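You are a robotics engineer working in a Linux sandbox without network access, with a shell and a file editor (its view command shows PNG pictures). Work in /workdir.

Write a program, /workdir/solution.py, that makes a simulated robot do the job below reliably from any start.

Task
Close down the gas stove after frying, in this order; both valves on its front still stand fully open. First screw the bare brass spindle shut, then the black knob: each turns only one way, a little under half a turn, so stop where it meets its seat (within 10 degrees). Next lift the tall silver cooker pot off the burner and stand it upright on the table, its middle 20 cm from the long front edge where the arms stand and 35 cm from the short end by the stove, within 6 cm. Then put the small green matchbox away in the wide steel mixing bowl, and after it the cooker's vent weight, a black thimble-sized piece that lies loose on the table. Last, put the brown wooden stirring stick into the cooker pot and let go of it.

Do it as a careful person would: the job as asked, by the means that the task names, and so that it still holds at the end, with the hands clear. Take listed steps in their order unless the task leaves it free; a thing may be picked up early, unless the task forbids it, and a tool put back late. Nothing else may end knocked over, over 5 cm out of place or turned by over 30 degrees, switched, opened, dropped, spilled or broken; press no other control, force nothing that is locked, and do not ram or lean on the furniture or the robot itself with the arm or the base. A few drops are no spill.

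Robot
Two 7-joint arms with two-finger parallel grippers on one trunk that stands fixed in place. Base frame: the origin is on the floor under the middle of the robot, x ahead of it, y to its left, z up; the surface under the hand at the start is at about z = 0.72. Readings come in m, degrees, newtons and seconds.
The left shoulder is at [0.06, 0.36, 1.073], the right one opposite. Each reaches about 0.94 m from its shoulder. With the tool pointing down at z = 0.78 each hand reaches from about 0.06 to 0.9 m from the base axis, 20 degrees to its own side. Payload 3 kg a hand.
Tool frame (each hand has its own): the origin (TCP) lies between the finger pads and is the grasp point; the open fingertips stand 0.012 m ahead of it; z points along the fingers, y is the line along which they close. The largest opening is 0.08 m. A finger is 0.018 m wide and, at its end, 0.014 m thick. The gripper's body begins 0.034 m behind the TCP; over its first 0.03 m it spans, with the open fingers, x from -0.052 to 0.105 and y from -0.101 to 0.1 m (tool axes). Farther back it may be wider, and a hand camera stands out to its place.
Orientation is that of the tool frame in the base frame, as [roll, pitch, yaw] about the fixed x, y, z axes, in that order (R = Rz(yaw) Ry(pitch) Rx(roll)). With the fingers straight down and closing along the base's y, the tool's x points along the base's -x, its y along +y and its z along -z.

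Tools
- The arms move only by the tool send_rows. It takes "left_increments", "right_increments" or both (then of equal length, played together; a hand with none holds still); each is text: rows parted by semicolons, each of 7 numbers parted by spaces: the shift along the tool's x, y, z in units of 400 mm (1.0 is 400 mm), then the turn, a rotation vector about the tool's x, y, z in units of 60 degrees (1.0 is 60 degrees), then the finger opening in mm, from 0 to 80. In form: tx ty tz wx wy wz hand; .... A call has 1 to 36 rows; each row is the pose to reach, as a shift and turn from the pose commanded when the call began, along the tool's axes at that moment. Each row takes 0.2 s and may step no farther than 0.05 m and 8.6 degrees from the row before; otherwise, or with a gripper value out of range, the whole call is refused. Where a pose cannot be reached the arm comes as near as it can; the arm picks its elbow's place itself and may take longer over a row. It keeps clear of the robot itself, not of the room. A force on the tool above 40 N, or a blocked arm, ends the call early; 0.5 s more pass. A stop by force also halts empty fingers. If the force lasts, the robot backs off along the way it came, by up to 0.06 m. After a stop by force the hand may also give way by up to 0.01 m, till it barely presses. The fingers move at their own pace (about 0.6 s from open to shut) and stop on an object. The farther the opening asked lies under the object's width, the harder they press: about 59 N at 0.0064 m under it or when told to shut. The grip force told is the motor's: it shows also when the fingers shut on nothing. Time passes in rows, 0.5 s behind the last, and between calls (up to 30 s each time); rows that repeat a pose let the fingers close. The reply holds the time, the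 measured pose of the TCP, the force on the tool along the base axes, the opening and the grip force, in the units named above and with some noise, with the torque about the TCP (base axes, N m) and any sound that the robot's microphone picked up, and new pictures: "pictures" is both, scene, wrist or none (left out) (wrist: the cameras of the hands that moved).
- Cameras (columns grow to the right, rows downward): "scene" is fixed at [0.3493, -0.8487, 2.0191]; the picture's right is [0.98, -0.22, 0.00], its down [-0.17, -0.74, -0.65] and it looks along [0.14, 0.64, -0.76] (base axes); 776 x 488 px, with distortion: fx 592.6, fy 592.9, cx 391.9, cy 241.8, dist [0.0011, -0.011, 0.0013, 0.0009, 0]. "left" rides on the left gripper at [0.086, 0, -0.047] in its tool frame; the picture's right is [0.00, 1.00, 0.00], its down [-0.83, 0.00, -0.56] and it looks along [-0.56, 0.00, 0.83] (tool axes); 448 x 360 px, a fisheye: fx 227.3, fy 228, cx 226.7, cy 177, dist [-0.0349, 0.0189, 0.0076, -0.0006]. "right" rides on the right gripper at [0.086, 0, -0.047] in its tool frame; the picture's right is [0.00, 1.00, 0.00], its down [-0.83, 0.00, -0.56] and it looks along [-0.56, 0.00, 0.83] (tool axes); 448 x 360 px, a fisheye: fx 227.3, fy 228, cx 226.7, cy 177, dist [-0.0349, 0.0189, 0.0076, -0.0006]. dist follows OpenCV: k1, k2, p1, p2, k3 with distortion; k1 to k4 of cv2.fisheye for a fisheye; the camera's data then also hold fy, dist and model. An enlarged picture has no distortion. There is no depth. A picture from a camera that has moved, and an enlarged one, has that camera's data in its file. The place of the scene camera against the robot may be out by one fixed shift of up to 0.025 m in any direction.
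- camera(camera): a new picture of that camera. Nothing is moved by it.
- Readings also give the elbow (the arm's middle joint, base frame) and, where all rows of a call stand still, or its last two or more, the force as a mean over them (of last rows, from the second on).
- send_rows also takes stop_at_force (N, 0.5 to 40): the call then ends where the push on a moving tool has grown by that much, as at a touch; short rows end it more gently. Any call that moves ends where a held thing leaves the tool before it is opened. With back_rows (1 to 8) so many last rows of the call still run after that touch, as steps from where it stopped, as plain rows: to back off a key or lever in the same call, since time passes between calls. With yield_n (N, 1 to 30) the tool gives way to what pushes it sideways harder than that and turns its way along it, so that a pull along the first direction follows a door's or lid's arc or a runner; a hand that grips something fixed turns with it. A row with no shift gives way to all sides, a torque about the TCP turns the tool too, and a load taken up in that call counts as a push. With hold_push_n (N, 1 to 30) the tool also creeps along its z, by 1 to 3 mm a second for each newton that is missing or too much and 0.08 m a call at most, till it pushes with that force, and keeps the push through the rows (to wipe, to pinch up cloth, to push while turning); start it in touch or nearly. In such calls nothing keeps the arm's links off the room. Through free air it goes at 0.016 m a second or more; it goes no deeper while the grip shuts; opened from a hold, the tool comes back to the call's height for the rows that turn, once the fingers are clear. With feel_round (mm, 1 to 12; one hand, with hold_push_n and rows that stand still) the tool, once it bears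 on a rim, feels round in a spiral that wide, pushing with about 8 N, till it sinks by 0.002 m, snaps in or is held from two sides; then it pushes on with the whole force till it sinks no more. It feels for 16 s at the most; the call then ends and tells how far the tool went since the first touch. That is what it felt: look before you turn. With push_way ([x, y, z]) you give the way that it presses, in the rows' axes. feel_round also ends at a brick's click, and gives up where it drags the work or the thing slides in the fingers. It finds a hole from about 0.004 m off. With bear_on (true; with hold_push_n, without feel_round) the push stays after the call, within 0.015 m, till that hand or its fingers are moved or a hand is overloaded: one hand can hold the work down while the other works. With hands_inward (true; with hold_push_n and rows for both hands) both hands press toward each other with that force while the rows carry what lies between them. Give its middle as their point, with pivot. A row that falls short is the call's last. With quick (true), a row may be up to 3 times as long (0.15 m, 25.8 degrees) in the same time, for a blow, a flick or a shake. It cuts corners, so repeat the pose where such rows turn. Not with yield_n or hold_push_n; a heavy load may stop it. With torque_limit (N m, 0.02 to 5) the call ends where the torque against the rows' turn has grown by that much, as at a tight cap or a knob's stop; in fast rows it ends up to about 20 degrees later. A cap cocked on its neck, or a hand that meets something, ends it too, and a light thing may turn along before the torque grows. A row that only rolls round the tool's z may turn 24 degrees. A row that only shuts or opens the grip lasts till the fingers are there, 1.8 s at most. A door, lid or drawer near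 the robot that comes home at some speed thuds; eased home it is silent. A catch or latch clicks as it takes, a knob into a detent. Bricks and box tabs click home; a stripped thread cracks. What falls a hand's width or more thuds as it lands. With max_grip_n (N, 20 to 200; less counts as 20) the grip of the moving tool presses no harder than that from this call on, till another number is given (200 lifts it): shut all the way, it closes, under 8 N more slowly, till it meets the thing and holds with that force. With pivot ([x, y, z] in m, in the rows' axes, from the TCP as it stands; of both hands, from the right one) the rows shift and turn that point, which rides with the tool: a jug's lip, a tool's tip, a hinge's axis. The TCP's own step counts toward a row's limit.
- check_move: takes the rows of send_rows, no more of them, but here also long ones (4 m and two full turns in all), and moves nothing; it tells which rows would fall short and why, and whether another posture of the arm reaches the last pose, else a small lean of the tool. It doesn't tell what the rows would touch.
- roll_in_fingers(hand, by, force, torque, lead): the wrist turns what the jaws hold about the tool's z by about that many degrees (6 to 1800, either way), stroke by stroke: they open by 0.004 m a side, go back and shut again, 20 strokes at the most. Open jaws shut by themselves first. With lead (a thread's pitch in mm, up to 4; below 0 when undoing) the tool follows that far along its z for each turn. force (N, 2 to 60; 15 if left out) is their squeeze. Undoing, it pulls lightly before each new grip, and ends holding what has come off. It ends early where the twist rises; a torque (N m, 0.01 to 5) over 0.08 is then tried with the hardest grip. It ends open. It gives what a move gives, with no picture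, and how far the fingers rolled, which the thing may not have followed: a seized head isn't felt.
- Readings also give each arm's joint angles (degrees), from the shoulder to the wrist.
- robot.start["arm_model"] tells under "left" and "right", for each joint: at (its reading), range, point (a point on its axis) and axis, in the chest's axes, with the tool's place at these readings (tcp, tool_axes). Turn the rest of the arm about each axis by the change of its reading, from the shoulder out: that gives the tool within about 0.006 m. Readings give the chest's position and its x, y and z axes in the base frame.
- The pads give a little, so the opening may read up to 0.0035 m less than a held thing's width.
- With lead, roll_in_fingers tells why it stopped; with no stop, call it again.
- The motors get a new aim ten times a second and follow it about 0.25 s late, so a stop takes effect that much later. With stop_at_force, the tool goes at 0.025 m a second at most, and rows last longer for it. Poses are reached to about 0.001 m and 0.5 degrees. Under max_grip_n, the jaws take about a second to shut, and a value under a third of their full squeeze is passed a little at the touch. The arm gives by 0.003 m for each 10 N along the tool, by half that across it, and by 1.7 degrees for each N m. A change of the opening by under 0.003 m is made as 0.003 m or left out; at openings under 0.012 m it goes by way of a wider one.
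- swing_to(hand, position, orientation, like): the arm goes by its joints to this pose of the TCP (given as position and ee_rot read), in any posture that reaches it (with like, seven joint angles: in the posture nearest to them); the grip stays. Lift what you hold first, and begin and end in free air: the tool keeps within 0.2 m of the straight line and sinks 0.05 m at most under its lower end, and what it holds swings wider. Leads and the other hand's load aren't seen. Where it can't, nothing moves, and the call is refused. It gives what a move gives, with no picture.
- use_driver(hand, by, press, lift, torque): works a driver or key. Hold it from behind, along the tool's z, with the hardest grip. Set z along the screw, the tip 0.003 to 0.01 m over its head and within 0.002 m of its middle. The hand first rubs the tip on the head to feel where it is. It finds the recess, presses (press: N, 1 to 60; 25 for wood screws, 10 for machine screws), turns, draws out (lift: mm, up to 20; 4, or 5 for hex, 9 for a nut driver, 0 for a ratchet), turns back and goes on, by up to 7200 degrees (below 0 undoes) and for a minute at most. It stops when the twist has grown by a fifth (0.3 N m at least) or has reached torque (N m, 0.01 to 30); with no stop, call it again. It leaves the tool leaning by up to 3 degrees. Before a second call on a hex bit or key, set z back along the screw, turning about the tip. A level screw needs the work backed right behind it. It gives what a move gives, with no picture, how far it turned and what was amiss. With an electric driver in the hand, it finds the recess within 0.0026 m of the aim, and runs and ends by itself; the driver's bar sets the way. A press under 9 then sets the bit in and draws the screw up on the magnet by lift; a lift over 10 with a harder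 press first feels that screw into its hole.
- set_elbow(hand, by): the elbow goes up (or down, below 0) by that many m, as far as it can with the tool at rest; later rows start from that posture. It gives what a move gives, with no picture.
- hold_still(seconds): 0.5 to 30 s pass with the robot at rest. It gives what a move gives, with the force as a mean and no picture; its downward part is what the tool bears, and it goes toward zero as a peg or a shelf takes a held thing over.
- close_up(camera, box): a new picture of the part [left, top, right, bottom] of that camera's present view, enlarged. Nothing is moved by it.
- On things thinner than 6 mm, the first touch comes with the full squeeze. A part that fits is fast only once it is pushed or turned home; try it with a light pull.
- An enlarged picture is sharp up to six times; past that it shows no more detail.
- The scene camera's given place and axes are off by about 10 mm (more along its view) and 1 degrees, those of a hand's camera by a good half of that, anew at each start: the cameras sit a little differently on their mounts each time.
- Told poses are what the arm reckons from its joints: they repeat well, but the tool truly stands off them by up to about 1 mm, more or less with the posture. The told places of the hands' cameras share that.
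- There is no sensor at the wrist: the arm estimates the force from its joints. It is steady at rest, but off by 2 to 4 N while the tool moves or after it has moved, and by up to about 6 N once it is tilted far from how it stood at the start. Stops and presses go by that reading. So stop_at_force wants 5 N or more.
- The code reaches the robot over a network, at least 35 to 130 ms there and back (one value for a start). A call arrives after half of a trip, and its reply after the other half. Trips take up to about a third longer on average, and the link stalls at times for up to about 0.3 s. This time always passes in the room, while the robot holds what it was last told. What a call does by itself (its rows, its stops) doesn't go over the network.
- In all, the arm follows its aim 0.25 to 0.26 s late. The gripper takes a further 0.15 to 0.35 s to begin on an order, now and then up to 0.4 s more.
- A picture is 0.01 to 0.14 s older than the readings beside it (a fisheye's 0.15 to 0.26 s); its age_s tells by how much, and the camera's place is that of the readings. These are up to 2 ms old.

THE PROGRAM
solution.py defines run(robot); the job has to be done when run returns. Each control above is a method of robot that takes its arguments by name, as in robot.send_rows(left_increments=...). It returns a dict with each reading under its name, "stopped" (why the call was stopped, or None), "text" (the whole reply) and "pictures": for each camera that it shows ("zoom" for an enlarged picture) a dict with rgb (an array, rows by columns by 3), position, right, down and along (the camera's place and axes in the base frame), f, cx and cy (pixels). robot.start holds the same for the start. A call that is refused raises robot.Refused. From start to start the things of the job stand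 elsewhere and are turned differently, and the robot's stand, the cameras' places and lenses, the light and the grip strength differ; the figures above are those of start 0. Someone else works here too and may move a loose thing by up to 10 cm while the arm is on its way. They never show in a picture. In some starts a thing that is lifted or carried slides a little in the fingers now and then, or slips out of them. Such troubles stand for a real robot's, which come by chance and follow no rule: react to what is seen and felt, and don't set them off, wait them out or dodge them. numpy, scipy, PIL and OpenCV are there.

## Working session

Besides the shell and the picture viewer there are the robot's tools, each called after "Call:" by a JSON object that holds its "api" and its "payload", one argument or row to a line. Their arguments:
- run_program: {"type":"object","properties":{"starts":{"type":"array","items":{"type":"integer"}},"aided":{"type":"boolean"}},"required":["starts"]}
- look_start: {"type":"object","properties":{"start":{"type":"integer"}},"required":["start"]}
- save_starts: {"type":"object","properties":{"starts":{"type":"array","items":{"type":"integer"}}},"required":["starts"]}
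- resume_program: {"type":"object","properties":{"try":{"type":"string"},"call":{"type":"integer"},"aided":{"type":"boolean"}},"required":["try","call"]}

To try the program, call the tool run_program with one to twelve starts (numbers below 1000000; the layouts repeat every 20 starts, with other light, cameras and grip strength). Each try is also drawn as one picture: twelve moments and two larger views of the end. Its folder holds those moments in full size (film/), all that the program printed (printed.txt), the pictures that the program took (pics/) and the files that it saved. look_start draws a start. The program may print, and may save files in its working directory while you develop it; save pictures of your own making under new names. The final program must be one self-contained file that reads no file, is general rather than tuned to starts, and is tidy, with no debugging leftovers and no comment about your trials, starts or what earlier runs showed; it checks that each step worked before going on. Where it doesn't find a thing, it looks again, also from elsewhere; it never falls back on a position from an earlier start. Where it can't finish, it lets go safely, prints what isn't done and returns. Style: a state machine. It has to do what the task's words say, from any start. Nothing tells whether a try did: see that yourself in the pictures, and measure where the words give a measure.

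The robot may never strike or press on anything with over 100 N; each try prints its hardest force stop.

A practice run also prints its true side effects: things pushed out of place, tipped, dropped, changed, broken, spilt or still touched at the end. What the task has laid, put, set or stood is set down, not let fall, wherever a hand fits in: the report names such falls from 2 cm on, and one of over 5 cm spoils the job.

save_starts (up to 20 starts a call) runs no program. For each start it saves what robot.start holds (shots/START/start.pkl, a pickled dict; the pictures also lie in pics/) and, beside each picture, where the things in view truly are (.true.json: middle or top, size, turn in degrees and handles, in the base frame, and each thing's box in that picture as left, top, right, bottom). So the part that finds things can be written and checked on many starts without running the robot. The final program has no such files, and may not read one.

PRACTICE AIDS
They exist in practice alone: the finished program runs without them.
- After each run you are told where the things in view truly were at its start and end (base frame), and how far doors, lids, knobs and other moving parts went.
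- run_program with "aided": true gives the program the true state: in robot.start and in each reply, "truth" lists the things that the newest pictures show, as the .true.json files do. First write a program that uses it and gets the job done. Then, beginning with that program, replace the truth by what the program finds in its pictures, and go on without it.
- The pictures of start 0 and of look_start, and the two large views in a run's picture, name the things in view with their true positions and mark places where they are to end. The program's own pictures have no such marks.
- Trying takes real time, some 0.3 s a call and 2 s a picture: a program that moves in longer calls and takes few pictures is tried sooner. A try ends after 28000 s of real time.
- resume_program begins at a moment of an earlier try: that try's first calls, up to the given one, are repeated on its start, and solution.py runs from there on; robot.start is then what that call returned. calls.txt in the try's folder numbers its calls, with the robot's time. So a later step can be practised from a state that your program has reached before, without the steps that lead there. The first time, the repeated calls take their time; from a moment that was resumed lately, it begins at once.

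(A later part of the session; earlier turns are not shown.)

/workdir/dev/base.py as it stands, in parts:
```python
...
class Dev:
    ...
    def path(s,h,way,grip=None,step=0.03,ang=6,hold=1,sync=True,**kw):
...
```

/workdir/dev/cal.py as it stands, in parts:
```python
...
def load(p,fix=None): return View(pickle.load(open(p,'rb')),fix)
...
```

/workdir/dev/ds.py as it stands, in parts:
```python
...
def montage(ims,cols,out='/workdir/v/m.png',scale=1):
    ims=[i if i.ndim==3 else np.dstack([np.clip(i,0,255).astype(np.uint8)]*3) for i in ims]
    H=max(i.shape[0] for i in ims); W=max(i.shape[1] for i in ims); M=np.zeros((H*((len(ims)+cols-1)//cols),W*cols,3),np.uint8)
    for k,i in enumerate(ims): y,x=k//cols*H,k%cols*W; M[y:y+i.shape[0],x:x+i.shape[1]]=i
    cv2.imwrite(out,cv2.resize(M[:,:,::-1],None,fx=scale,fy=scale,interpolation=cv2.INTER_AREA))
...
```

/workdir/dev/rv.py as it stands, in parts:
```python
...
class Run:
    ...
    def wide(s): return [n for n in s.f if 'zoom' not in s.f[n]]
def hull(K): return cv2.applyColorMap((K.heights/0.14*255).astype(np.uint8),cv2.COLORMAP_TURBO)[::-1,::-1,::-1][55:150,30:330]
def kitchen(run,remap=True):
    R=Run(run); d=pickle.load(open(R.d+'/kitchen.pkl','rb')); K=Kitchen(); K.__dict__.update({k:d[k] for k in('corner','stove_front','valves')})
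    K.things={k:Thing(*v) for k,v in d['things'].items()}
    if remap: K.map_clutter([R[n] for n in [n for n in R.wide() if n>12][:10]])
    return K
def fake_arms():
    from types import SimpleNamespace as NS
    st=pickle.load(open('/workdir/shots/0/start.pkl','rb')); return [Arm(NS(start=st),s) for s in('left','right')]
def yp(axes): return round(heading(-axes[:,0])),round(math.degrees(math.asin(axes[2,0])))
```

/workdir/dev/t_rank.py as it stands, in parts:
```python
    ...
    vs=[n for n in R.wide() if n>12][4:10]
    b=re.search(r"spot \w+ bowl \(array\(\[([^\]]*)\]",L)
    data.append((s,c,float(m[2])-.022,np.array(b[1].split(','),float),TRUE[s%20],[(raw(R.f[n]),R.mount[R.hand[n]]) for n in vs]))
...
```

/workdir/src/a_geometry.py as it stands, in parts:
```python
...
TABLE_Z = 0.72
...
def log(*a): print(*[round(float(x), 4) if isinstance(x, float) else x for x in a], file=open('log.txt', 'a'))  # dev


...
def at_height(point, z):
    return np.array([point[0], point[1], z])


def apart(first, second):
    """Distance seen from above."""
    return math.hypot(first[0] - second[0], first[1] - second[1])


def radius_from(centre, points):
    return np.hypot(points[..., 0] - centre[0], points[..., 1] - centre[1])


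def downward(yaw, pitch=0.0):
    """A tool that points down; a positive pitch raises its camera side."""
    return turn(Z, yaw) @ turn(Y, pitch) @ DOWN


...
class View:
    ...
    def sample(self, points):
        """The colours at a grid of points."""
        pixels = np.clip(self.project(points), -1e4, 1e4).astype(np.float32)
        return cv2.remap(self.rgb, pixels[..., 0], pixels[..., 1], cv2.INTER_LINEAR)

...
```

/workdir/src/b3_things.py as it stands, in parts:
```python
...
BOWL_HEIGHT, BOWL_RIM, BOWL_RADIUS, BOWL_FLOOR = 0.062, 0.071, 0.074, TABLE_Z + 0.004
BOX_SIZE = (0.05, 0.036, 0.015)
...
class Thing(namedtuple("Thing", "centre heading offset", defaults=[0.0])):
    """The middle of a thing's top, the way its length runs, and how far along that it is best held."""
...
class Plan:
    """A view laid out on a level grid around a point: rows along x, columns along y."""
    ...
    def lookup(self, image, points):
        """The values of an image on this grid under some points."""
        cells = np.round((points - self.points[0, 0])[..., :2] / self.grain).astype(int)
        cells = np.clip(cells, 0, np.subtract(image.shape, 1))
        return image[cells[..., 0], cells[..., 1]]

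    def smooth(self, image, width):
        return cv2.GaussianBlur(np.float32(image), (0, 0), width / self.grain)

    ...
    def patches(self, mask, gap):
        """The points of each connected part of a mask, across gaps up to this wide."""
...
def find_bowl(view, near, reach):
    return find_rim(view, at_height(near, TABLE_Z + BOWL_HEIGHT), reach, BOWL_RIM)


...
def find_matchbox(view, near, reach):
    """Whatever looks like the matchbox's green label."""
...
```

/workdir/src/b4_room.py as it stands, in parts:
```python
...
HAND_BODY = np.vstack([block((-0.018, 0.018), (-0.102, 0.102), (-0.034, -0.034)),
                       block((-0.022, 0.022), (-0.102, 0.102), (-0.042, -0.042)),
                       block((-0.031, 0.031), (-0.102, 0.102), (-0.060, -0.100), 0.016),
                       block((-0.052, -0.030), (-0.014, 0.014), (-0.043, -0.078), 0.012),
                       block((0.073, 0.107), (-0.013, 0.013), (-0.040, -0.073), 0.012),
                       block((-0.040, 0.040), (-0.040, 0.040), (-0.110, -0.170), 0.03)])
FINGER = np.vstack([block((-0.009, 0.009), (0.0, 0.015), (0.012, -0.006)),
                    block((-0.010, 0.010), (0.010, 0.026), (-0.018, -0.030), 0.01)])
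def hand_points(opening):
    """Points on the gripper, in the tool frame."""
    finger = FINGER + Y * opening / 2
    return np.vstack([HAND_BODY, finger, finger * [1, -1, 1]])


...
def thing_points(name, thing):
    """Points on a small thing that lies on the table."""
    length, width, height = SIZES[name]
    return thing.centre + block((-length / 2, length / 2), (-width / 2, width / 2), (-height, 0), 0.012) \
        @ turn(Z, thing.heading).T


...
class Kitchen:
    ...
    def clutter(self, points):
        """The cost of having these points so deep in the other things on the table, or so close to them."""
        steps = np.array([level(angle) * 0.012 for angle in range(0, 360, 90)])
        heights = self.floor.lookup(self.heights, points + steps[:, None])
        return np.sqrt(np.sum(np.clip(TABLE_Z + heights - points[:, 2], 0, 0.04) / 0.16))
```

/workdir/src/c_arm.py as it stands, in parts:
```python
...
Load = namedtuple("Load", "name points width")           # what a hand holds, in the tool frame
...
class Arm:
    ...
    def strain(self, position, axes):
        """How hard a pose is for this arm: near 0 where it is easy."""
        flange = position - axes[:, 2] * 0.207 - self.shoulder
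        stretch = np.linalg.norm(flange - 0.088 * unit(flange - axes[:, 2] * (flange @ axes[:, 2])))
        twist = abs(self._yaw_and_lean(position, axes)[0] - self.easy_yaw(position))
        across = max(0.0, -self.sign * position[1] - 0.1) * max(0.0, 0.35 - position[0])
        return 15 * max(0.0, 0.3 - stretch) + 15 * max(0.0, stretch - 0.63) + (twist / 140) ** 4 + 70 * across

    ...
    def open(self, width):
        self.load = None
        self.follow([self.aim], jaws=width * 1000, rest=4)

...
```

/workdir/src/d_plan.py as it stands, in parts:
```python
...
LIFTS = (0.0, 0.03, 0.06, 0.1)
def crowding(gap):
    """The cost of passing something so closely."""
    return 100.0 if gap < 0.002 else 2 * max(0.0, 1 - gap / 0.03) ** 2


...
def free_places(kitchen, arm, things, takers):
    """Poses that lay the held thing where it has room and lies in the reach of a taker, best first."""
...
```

View /workdir/v/m.png

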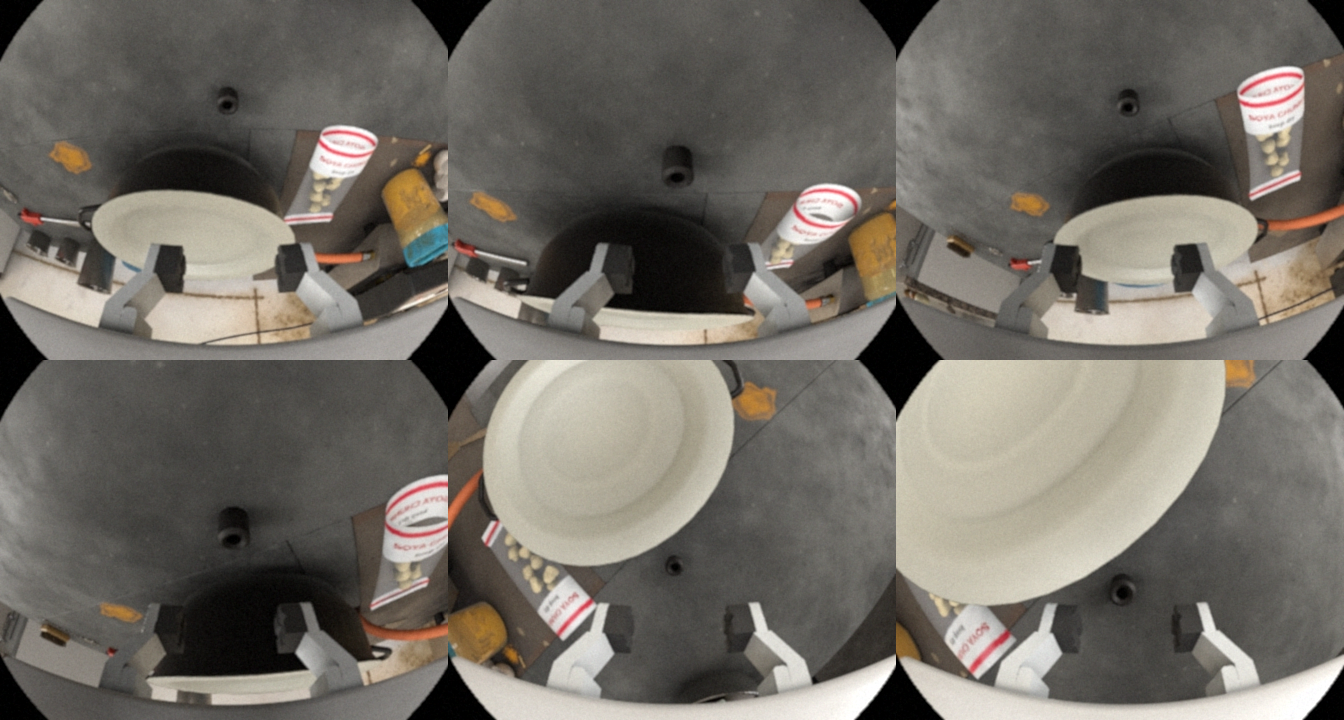

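```bash
cd /workdir && cat > /tmp/t1.py <<'EOF'
exec(open('/workdir/dev/rv.py').read())
K=kitchen('059_start258')
np.set_printoptions(linewidth=220)
xs=np.arange(0.42,0.62,0.012); ys=np.arange(-0.36,-0.6,-0.016)
print('     ',np.round(ys*100).astype(int))
for x in xs[::-1]:
    print(round(x,3),np.array([round(100*float(K.floor.lookup(K.heights,np.array([x,y,0.])))) for y in ys]))
L,Rr=fake_arms()
K.things['weight']=Thing(np.array([0.4664,-0.4734,0.738]),0.)
w=K.things['weight']
for yaw,pitch in [(0,-14),(0,-21),(0,-30),(0,0),(-30,-14),(135,30),(180,30),(-180,21),(-30,-30),(30,-30)]:
    axes=downward(yaw,pitch); hand=hand_points(0.043)@axes.T
    position=at_height(w.centre,TABLE_Z+0.002-(FINGER@axes[2]).min())
    swept=np.vstack([position+hand+Z*l for l in LIFTS])
    gap=min(K.gap(swept,('weight',),K.things),position[2]+(HAND_BODY@axes[2]).min()-TABLE_Z)
    print(yaw,pitch,'gap',round(gap,3),'crowd',round(crowding(gap),2),'clutter/3',round(K.clutter(position+hand)/3,2),'strain',round(Rr.strain(position,axes),2))
EOF
python3 /tmp/t1.py;  python3 - <<'EOF'
import json,glob
j=json.load(open('/workdir/shots/18/pics/000_scene.true.json'))
for t in (j if isinstance(j,list) else j.get('things',j))[15:]: print(t['name'],t.get('centre'),t.get('size'),t.get('foot_top_z'))
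EOF
```

```text
      [-36 -38 -39 -41 -42 -44 -46 -47 -49 -50 -52 -54 -55 -57 -58]
0.612 [14 14 14 14 14 14 14 14 14 14 14 14 14 14 13]
0.6 [14 14 14 14 14 14 14 14 14 14 14 14 14 14 13]
0.588 [11 14 14 14 14 14 14 14 14 14 14 14 14 14 13]
0.576 [ 7 14 14 14 14 14 14 14 14 14 14 14 14 14 13]
0.564 [ 7 14 14 14 14 14 14 14 14 14 14 14 14 14 13]
0.552 [ 4  2 14  0 14 14 14 14 14 14 14 14 13 12 11]
0.54 [ 4  3 14  0 14 14 14 14 14 14 14 14 13 12 11]
0.528 [ 4  3  0  0  0 14 14 14 14 14 14 13 12 11 10]
0.516 [ 4  3  0  0  0  9 14 14 14 14 13 12 11 10  9]
0.504 [ 4  3  0  0  0  0 13 13 13 12 11 11 10  9  8]
0.492 [0 0 0 0 0 0 0 0 0 9 9 9 0 0 0]
0.48 [0 0 0 0 0 0 0 0 0 0 0 0 0 0 0]
0.468 [0 0 0 0 0 0 0 0 0 0 0 0 0 0 0]
0.456 [0 0 0 0 0 0 0 0 0 0 0 0 0 0 0]
0.444 [0 0 0 0 0 0 0 0 0 0 0 0 0 0 0]
0.432 [0 0 0 0 0 0 0 0 0 0 0 0 0 0 0]
0.42 [0 0 0 0 0 0 0 0 0 0 0 0 0 0 0]
0 -14 gap 0.029 crowd 0.0 clutter/3 1.42 strain 0.0
0 -21 gap 0.015 crowd 0.47 clutter/3 1.13 strain 0.0
0 -30 gap -0.002 crowd 100.0 clutter/3 0.58 strain 0.0
0 0 gap 0.048 crowd 0.0 clutter/3 2.57 strain 0.0
-30 -14 gap 0.021 crowd 0.17 clutter/3 1.21 strain 0.03
135 30 gap 0.028 crowd 0.01 clutter/3 1.65 strain 0.32
180 30 gap 0.028 crowd 0.01 clutter/3 1.89 strain 1.34
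-180 21 gap 0.038 crowd 0.0 clutter/3 2.39 strain 1.34
-30 -30 gap -0.002 crowd 100.0 clutter/3 0.53 strain 0.03
30 -30 gap -0.002 crowd 100.0 clutter/3 2.73 strain 0.0
```

```bash
cd /workdir && cat > /tmp/t1.py <<'EOF'
exec(open('/workdir/dev/rv.py').read())
R=Run('059_start258')
ims=[]
for z in (0.80,0.81,0.82):
  for n in (351,355,327):
    p=Plan(R[n],np.array([0.53,-0.474,z]),0.1,0.0005)
    im=R[n].sample(p.points).copy()
    for x in (0.466,0.49,0.5,0.51): im[int((x-0.43)/0.0005),::4]=(255,0,0)
    ims.append(im[::-1,::-1][150:])
montage(ims,3)
EOF
python3 /tmp/t1.py
```

```text
(no output)
```

View /workdir/v/m.png

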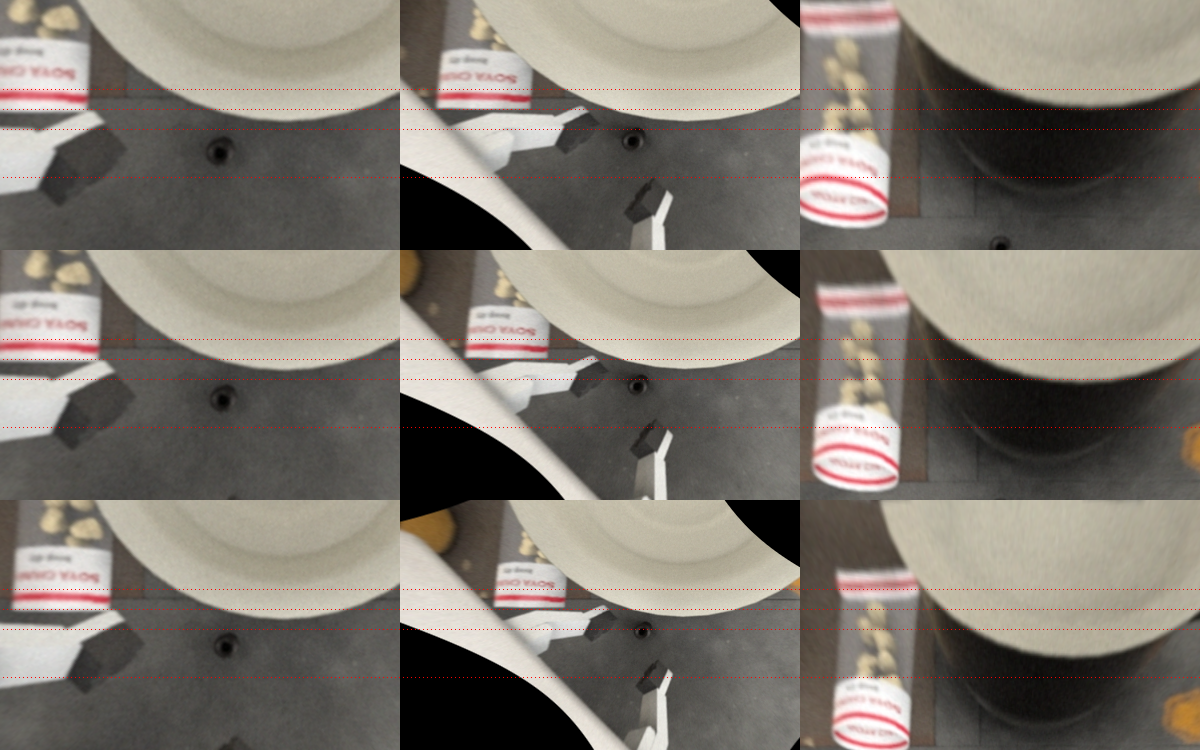

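```bash
cd /workdir && F="grep -v -e '  cm ' -e '^park' -e 'pot down' -e '  push' -e '  press'"; grep -v -e '  cm ' -e '^park' -e 'pot down' -e '  push' -e '  press' runs/059_start248/log.txt | sed -n '/STATE make_room/,$p' | cut -c1-150 | head -75; echo; grep -v -e '  cm ' -e '^park' -e 'pot down' -e '  push' -e '  press' -e cand runs/059_start232/log.txt | sed -n '/STATE make_room/,$p' | cut -c1-60,61-260 | awk '/STATE pot/{p=1} /STATE stick/{p=0} !p' | head -60
```

```text
STATE make_room
spot right bowl (array([ 0.3443, -0.1273,  0.782 ]), 0) [0.76, 0.24, 0.24]
spot right stick None 
   cand [ 0.2826 -0.287 ] 0.42 [0.34]
   cand [ 0.613  -0.0672] 0.15 []
   cand [ 0.6172 -0.0112] 0.11 []
   cand [0.277  0.1792] 0.07 []
spot right weight None []
spot left stick (array([0.5252, 0.4373, 0.726 ]), -161) 
   cand [0.2742 0.1718] 0.44 []
   cand [0.2728 0.4182] 0.27 []
   cand [0.5808 0.5232] 0.16 []
   cand [0.2742 0.0416] 0.14 []
   cand [ 0.62   -0.0242] 0.14 []
   cand [0.5444 0.5274] 0.12 []
   cand [ 0.3988 -0.0746] 0.1 []
   cand [0.2798 0.4826] 0.08 []
spot left weight None []
   cand [0.6942 0.3518] 0.33 []
   cand [ 0.6564 -0.0318] 0.29 []
   cand [ 0.6312 -0.001 ] 0.11 []
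   cand [ 0.6942 -0.008 ] 0.09 []
   cand [0.6508 0.4008] 0.07 []
   cand [0.7054 0.3126] 0.06 []
   cand [0.648  0.0228] 0.05 []
   cand [0.683  0.0662] 0.05 []
spot right weight None []
   cand [ 0.6312 -0.0172] 0.28 [0.47]
   cand [ 0.6872 -0.0046] 0.14 []
   cand [0.7026 0.0332] 0.12 []
   cand [0.6942 0.3482] 0.08 []
   cand [0.648  0.0108] 0.07 []
   cand [ 0.6942 -0.0312] 0.06 []
   cand [0.6844 0.0682] 0.06 []
spot left weight None []
   cand [0.6312 0.0052] 0.34 []
   cand [ 0.6452 -0.0536] 0.32 []
   cand [ 0.6732 -0.5786] 0.08 []
   cand [0.6914 0.0654] 0.07 []
   cand [0.7166 0.1578] 0.06 []
   cand [0.6172 0.1634] 0.06 []
   cand [ 0.6368 -0.5646] 0.05 []
spot right weight None []
   cand [ 0.6872 -0.0418] 0.2 []
   cand [ 0.6368 -0.0096] 0.14 []
   cand [0.5038 0.5252] 0.14 []
   cand [0.7054 0.0366] 0.1 []
   cand [0.6858 0.0072] 0.1 []
   cand [0.6942 0.3502] 0.08 []
   cand [ 0.6634 -0.0474] 0.06 []
   cand [0.697  0.4692] 0.05 []
spot left weight None []
SETBACK make_room not found: weight
STATE make_room
spot left bowl (array([ 0.3464, -0.1193,  0.782 ]), 0) [0.81, 0.4, 0.39]
spot left stick (array([0.525 , 0.4374, 0.726 ]), -161) 
   cand [0.2742 0.1718] 0.55 []
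   cand [0.3372 0.5232] 0.41 []
   cand [0.277  0.2278] 0.25 []
   cand [ 0.6396 -0.0158] 0.23 []
   cand [0.277  0.4336] 0.23 []
   cand [ 0.6746 -0.0522] 0.22 []
   cand [0.4422 0.5204] 0.15 []
   cand [ 0.4128 -0.1572] 0.1 []
spot left weight None []
spot right weight (array([ 0.2844, -0.2856,  0.738 ]), 0) [0.61]
  handy stick [0.525  0.4374 0.726 ] -161 [0.99]
STATE pot
pot Thing(centre=array([0.9294, 0.3494, 0.98  ]), heading=0.0, offset=0.0) [0.66, 0.32, 0.21]
pot up [ 0.6 -0.7 -8.1] 0.0048
short left [0.382 0.166 0.871] [-2.3  1.6  1.1] 0.2 [50.1, -5.7, -20.1, 161.1, -4.4, 24.5, -55.8]
pot Thing(centre=array([0.476, 0.16 , 0.855]), heading=0.0, offset=0.0) [0.76, 0.18, 0.17]
STATE matchbox
grasp matchbox left [0.673  0.3286 0.7364] [(6.28, 'l', True), (6.39, 'l', False), (7.98, 'l', False)] -42 -21
spot left matchbox (array([0.6705, 0.3273, 0.735 ]), 138) 

STATE make_room
spot right bowl (array([ 0.3598, -0.1378,  0.782 ]), 0) [0.71, 0.25, 0.24]
spot right stick None 
spot right weight (array([ 0.4724, -0.102 ,  0.738 ]), 0) [1.57]
spot left stick (array([0.381 , 0.2657, 0.726 ]), 118) 
grasp stick right [0.4181 0.1948 0.734 ] [(0.0, 'r', True), (0.5, 'l', False), (0.93, 'r', False)] 118 0
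spot right stick (array([0.3782, 0.2666, 0.726 ]), 117) 
stays [0.0005574253417756134]
down 0.0009 [0.7 0.4 0.2]
touch 0.003 0.2 3.9 0.7324
shut 0.0159 0.016 [ 2.   1.6 -0.2]
film 0
  handy stick [ 0.39  -0.332  0.72 ] 60 [0.85]
aside stick [ 0.3502 -0.4014  0.7356] 60
short right [ 0.3502 -0.4014  0.7656] [-0.5  0.4 44.6] 0.1 [68.9, -1.5, -81.2, 173.8, -13.6, 6.6, -58.9]
short right [ 0.3502 -0.4014  0.7656] [-0.6  0.3 43.4] 0.2 [76.6, -1.4, -88.7, 173.8, -12.7, 6.4, -59.7]
short right [ 0.3502 -0.4014  0.7656] [-0.6  0.2 42.9] 0.1 [86.3, -1.3, -98.1, 173.8, -11.8, 6.2, -60.2]
SETBACK make_room the right arm does not reach [ 0.35 -0.4   0.77]
STATE make_room
spot right bowl (array([ 0.3619, -0.1378,  0.782 ]), 0) [0.76, 0.25, 0.21]
spot right weight (array([ 0.4724, -0.1014,  0.738 ]), 0) [1.57]
  handy stick [ 0.43   -0.252   0.7881] 30 [3.69]
  handy stick [ 0.23   -0.012   0.7881] 90 [3.96]
  handy stick [ 0.23   -0.052   0.7881] 90 [3.58]
  handy stick [ 0.39   -0.492   0.7881] 120 [0.99]
aside stick [ 0.3541 -0.4302  0.7959] -60
spot right stick None 
spot right stick (array([ 0.3835, -0.4922,  0.726 ]), -59) 
  handy weight [ 0.4724 -0.1014  0.738 ] 0 [2.13]
grasp weight right [ 0.4724 -0.1014  0.7358] [(2.13, 'r', True), (2.26, 'r', False), (2.34, 'r', False)] 15 14
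spot right weight (array([ 0.4722, -0.0996,  0.738 ]), 0) [1.55]
spot right weight (array([ 0.4716, -0.099 ,  0.738 ]), 0) [1.54]
stays 0.0008
down 0.0014 [ 0.1  1.8 -0.4]
shut 0.0177 0.019 [-0.5  1.   1.2]
film 0
  handy weight [ 0.23  -0.012  0.72 ] 45 [0.41]
aside weight [ 0.2306 -0.0114  0.7359] 150
spot right weight (array([ 0.2318, -0.0118,  0.738 ]), 0) [1.49]
STATE stick
grasp stick right [ 0.342  -0.4238  0.734 ] [(1.07, 'r', True), (1.56, 'r', False), (1.6, 'r', False)] -59 0
spot right stick (array([ 0.3848, -0.4881,  0.726 ]), -58) 
grasp stick right [ 0.3428 -0.4201  0.734 ] [(1.07, 'r', True), (1.55, 'r', False), (1.6, 'r', False)] -58 0
spot right stick (array([ 0.3843, -0.4887,  0.726 ]), -59) 
SETBACK stick something is in the way above the stick
STATE stick
grasp stick right [ 0.3426 -0.4205  0.7369] [(1.55, 'r', False), (2.09, 'r', False), (2.43, 'r', True)] -59 30
spot right stick (array([ 0.3838, -0.4896,  0.726 ]), -59) 
stays [0.0009951843644567732]
down 0.0006 [0.  0.2 1.6]
touch 0.002 1.6 5.6 0.7354
shut 0.0159 0.016 [-0.3  0.3  2.1]
film 0
STATE stick
  handy stick [ 0.35   -0.492   0.7204] 120 [1.45]
aside stick [ 0.3106 -0.4232  0.7395] -60
spot right stick None 
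spot right stick (array([ 0.3498, -0.4949,  0.726 ]), -60) 
STATE stick
grasp stick right [ 0.3094 -0.4259  0.734 ] [(1.44, 'r', True), (1.94, 'r', False), (1.99, 'r', False)] -60 0
```

```bash
cd /workdir && cat > /tmp/t1.py <<'EOF'
exec(open('/workdir/dev/rv.py').read())
K=kitchen('059_start232')
print(K.corner,K.things)
L,Rr=fake_arms()
st=Thing(np.array([0.3782,0.2666,0.726]),117.)
K.things.pop('stick',None)
pos=np.array([0.4181-0.003,0.1948,0.7334]); axes=downward(117)
Rr.aim=(pos+Z*0.04,axes)
Rr.load=Load('stick',(thing_points('stick',st)-pos)@axes,0.016)
later={**K.things,'pot':Thing(K.pot_goal,0.)}
r=free_places(K,Rr,later,{L:0,Rr:0})
for c,(p,a) in r[:25]:
    mid=(p+Rr.load.points@a.T).mean(0)
    print(round(c,2),p[:2],yp(a),mid[:2].round(2),round(Rr.strain(p,a),2))
R=Run('059_start232')
w=[n for n in R.wide() if n>12]
montage([cv2.resize(hull(K),None,fx=3,fy=3,interpolation=0)],1)
EOF
python3 /tmp/t1.py
```

```text
[0.18  0.478 0.72 ] {'bowl': Thing(centre=array([ 0.3598, -0.1319,  0.782 ]), heading=0.0, offset=0.0), 'matchbox': Thing(centre=array([0.5773, 0.2757, 0.735 ]), heading=137.72630310058594, offset=-0.004999999999999977), 'stick': Thing(centre=array([0.3804, 0.2661, 0.726 ]), heading=117.34266229909257, offset=0.0), 'weight': Thing(centre=array([ 0.4766, -0.1002,  0.738 ]), heading=0.0, offset=0.0)}
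0.87 [ 0.3499 -0.4021] (60, 0) [ 0.39 -0.33] 0.86
1.09 [0.2303 0.1873] (90, 0) [0.23 0.27] 0.73
1.16 [0.4201 0.3079] (150, 0) [0.35 0.35] 0.81
1.33 [ 0.3506 -0.4418] (120, 0) [ 0.31 -0.37] 0.92
1.61 [ 0.3506 -0.4018] (120, 0) [ 0.31 -0.33] 0.98
1.79 [ 0.3506 -0.3618] (120, 0) [ 0.31 -0.29] 0.98
```

View /workdir/v/m.png

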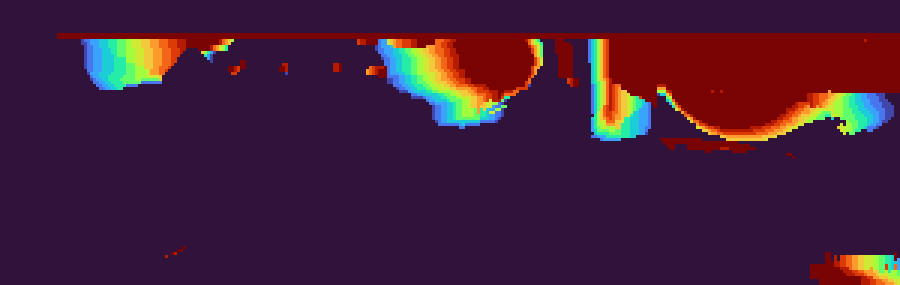

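```bash
cd /workdir && grep -v -e '  cm ' -e '^park' -e 'pot down' -e '  push' -e '  press' -e cand runs/059_start248/log.txt | sed -n '/^place matchbox/,$p' | cut -c1-150 | head -32; cat > /tmp/t1.py <<'EOF'
exec(open('/workdir/dev/rv.py').read())
R=Run('059_start248')
c=np.array([0.346,-0.121,0.782])
ims=[]
for n in R.wide():
    v=R[n]
    if apart(v.position,c)<0.12 and v.position[2]<1.0:
        p=Plan(v,at_height(c,0.739),0.08,0.0005)
        red, green, blue = cv2.split(p.smooth(p.rgb, p.grain))
        m=(green > 1.2 * red) & (green > 1.02 * blue) & (green < 1.6 * blue)
        print(n,[ (round(l,3),round(w,3)) for _,l,w in map(outline,p.patches(m,0.004))])
        a=v.sample(p.points); b=a.copy(); b[m]=(255,0,255)
        ims.append(np.vstack([a,b]))
montage(ims[:4],4)
EOF
python3 /tmp/t1.py
```

```text
place matchbox [ 0.3476 -0.1188  0.7607] [2.07] -120 -21
spot left bowl (array([ 0.3464, -0.1203,  0.782 ]), 0) [0.81, 0.2, 0.18]
lowered 0.0009 [-0.6  0.   0.3] 0.0355
STATE matchbox
spot left bowl (array([ 0.3464, -0.1213,  0.782 ]), 0) [0.81, 0.2, 0.2]
lies_in matchbox []
spot left bowl (array([ 0.3474, -0.1213,  0.782 ]), 0) [0.8, 0.17, 0.17]
lies_in matchbox []
spot left matchbox None 
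spot right matchbox None 
spot left matchbox None 
spot right matchbox None 
spot left matchbox None 
spot right matchbox None 
STATE weight
SWUNG right [24.0, -34.4, -62.0, 114.7, -30.2, 83.8, -29.6] [ 0.3501 -0.7597  1.1805]
grasp weight left [ 0.2844 -0.2856  0.734 ] [(0.87, 'l', True), (0.97, 'l', False), (1.21, 'l', False)] -150 0
spot left weight (array([ 0.2878, -0.288 ,  0.738 ]), 0) [1.21]
grasp weight left [ 0.2878 -0.288   0.734 ] [(0.83, 'l', True), (0.98, 'l', False), (1.18, 'l', False)] -150 0
spot left weight (array([ 0.2878, -0.2876,  0.738 ]), 0) [1.23]
short left [ 0.2878 -0.2876  0.874 ] [-0.1 -2.4  2.2] 0.5 [87.8, 39.4, -20.3, 93.4, 16.9, 50.3, -88.7]
spot left weight (array([ 0.2888, -0.288 ,  0.738 ]), 0) [1.22]
stays 0.0011
down 0.0011 [0.4 0.2 2.2]
shut 0.0182 0.019 [0.5 0.  2.2]
film 0
STATE weight
place weight [ 0.3475 -0.1208  0.752 ] [1.49] -120 0
spot left bowl (array([ 0.3484, -0.1193,  0.782 ]), 0) [0.82, 0.23, 0.18]
lowered 0.0011 [0.  1.1 4.1] 0.0182
STATE weight
spot left bowl (array([ 0.3474, -0.1213,  0.782 ]), 0) [0.81, 0.19, 0.18]
334 []
341 []
343 []
389 [(0.044, 0.031)]
396 []
```

View /workdir/v/m.png

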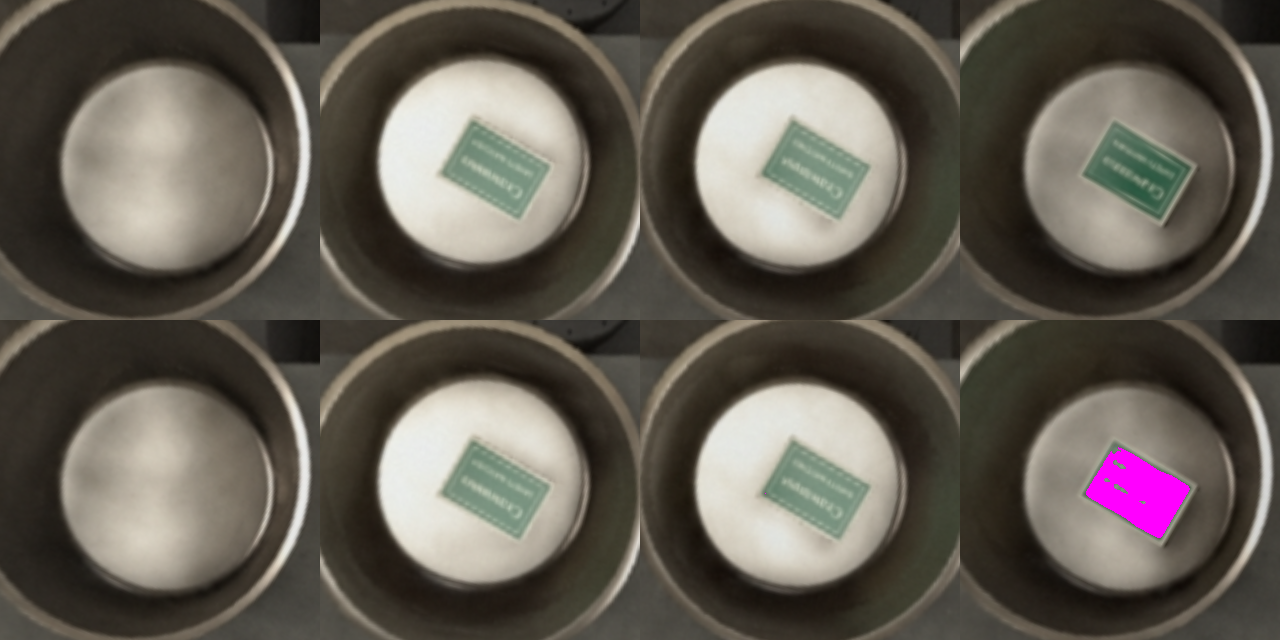

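```bash
cd /workdir && cat > /tmp/t1.py <<'EOF'
exec(open('/workdir/dev/rv.py').read())
R=Run('059_start248')
c=np.array([0.346,-0.121,0.782])
for n in (341,343,389):
    v=R[n]
    p=Plan(v,at_height(c,0.735),0.08,0.0005)
    s=p.smooth(p.rgb,p.grain)
    lab=s[150:185,160:195].reshape(-1,3); fl=s[100:120,120:140].reshape(-1,3)
    print(n,'g/r',np.percentile(lab[:,1]/lab[:,0],[10,50,90]).round(2),'g/b',np.percentile(lab[:,1]/lab[:,2],[10,50,90]).round(2),'floor',np.median(fl[:,1]/fl[:,0]).round(2),np.median(fl[:,1]/fl[:,2]).round(2))
EOF
python3 /tmp/t1.py
```

```text
341 g/r [1.18 1.25 1.29] g/b [0.94 0.96 0.97] floor 1.07 0.87
343 g/r [1.16 1.23 1.26] g/b [0.95 0.97 0.98] floor 1.06 0.88
389 g/r [1.23 1.45 1.79] g/b [1.06 1.11 1.17] floor 0.98 0.98
```

```bash
cd /workdir && cat > /tmp/t2.py <<'EOF'
exec(open('/workdir/dev/rv.py').read())
import re
from multiprocessing import Pool
def new(view,centre,a,b):
    plan = Plan(view, at_height(centre, BOWL_FLOOR + BOX_SIZE[2]), 0.052, 0.0005)
    red, green, blue = cv2.split(plan.smooth(plan.rgb, plan.grain))
    boxes = map(outline, plan.patches((green > a * red) & (green > b * blue)&(radius_from(centre,plan.points)<0.05), 0.004))
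    return [(round(length,3),round(width,3)) for box, length, width in boxes if 0.032 < length < 0.056 and 0.02 < width < 0.042]
def job(d):
    out=[]
    try:
        log_=open(d+'/log.txt').read()
        m=re.findall(r'spot \w+ bowl \(array\(\[([^\]]*)\]',log_.split('place matchbox')[1])
    except Exception: return out
    if not m: return out
    c=np.array([float(x) for x in m[0].split(',')])
    R=Run(d)
    for n in R.wide():
        j=json.load(open(R.f[n][:-4]+'.json')); p=np.array(j['position'])
        if apart(p,c)<0.13 and 0.93<p[2]<1.0:
            v=R[n]; b=find_bowl(v,c,0.05)
            if not b: continue
            cc=b[0].centre
            old=[t for t in find_matchbox(v,cc,0.05) if apart(t.centre,cc)<0.047]
            out.append((os.path.basename(d),n,len(old),[len(new(v,cc,*t)) for t in((1.06,1.02),(1.09,1.02),(1.12,1.02),(1.09,1.05))]))
    return out
ds=sorted(glob.glob('/workdir/runs/05[0-9]_*'))
with Pool(8) as P: res=sum(P.map(job,ds),[])
print(len(res),Counter((o,tuple(nw)) for _,_,o,nw in res))
for r in res:
    if any(x!=r[2] for x in r[3]): print(r)
EOF
nproc; time python3 /tmp/t2.py 2>&1 | tail -40
```

```text
2
269 Counter({(1, (1, 1, 1, 1)): 170, (0, (0, 0, 0, 0)): 72, (1, (1, 1, 1, 0)): 12, (0, (1, 1, 1, 1)): 8, (0, (1, 1, 1, 0)): 5, (1, (0, 1, 1, 1)): 1, (1, (0, 0, 1, 1)): 1})
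('050_start18', 302, 1, [1, 1, 1, 0])
('050_start18', 468, 1, [1, 1, 1, 0])
('050_start18', 485, 1, [1, 1, 1, 0])
('050_start18', 501, 1, [1, 1, 1, 0])
('050_start3', 288, 1, [1, 1, 1, 0])
('050_start3', 303, 1, [1, 1, 1, 0])
('052_start4', 155, 1, [0, 1, 1, 1])
('052_start4', 180, 1, [0, 0, 1, 1])
('053_start206', 423, 0, [1, 1, 1, 1])
('053_start206', 425, 1, [1, 1, 1, 0])
('053_start206', 443, 1, [1, 1, 1, 0])
('053_start210', 243, 0, [1, 1, 1, 1])
('053_start214', 294, 0, [1, 1, 1, 1])
('053_start217', 524, 1, [1, 1, 1, 0])
('053_start217', 531, 1, [1, 1, 1, 0])
('053_start217', 538, 1, [1, 1, 1, 0])
('056_start220', 277, 0, [1, 1, 1, 1])
('056_start220', 313, 0, [1, 1, 1, 1])
('056_start223', 325, 0, [1, 1, 1, 0])
('056_start223', 332, 0, [1, 1, 1, 0])
('056_start223', 339, 0, [1, 1, 1, 0])
('056_start224', 268, 1, [1, 1, 1, 0])
('056_start224', 276, 0, [1, 1, 1, 1])
('059_start230', 242, 0, [1, 1, 1, 0])
('059_start248', 341, 0, [1, 1, 1, 1])
('059_start248', 343, 0, [1, 1, 1, 1])
('059_start248', 396, 0, [1, 1, 1, 0])
real	0m32.089s
user	0m57.014s
sys	0m5.786s
```

```bash
cd /workdir && cat > /tmp/t1.py <<'EOF'
exec(open('/workdir/dev/rv.py').read())
L=[('053_start206', 423),('053_start210', 243),('053_start214', 294),('056_start220', 277),('056_start220', 313),('056_start223', 325),('056_start223', 339),('056_start224', 276),('059_start230', 242),('059_start248', 396)]
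ims=[]
for d,n in L:
    ims.append(cv2.resize(Run(d)[n].rgb[20:260,104:344],(260,260)))
montage(ims,5)
EOF
python3 /tmp/t1.py
```

```text
(no output)
```

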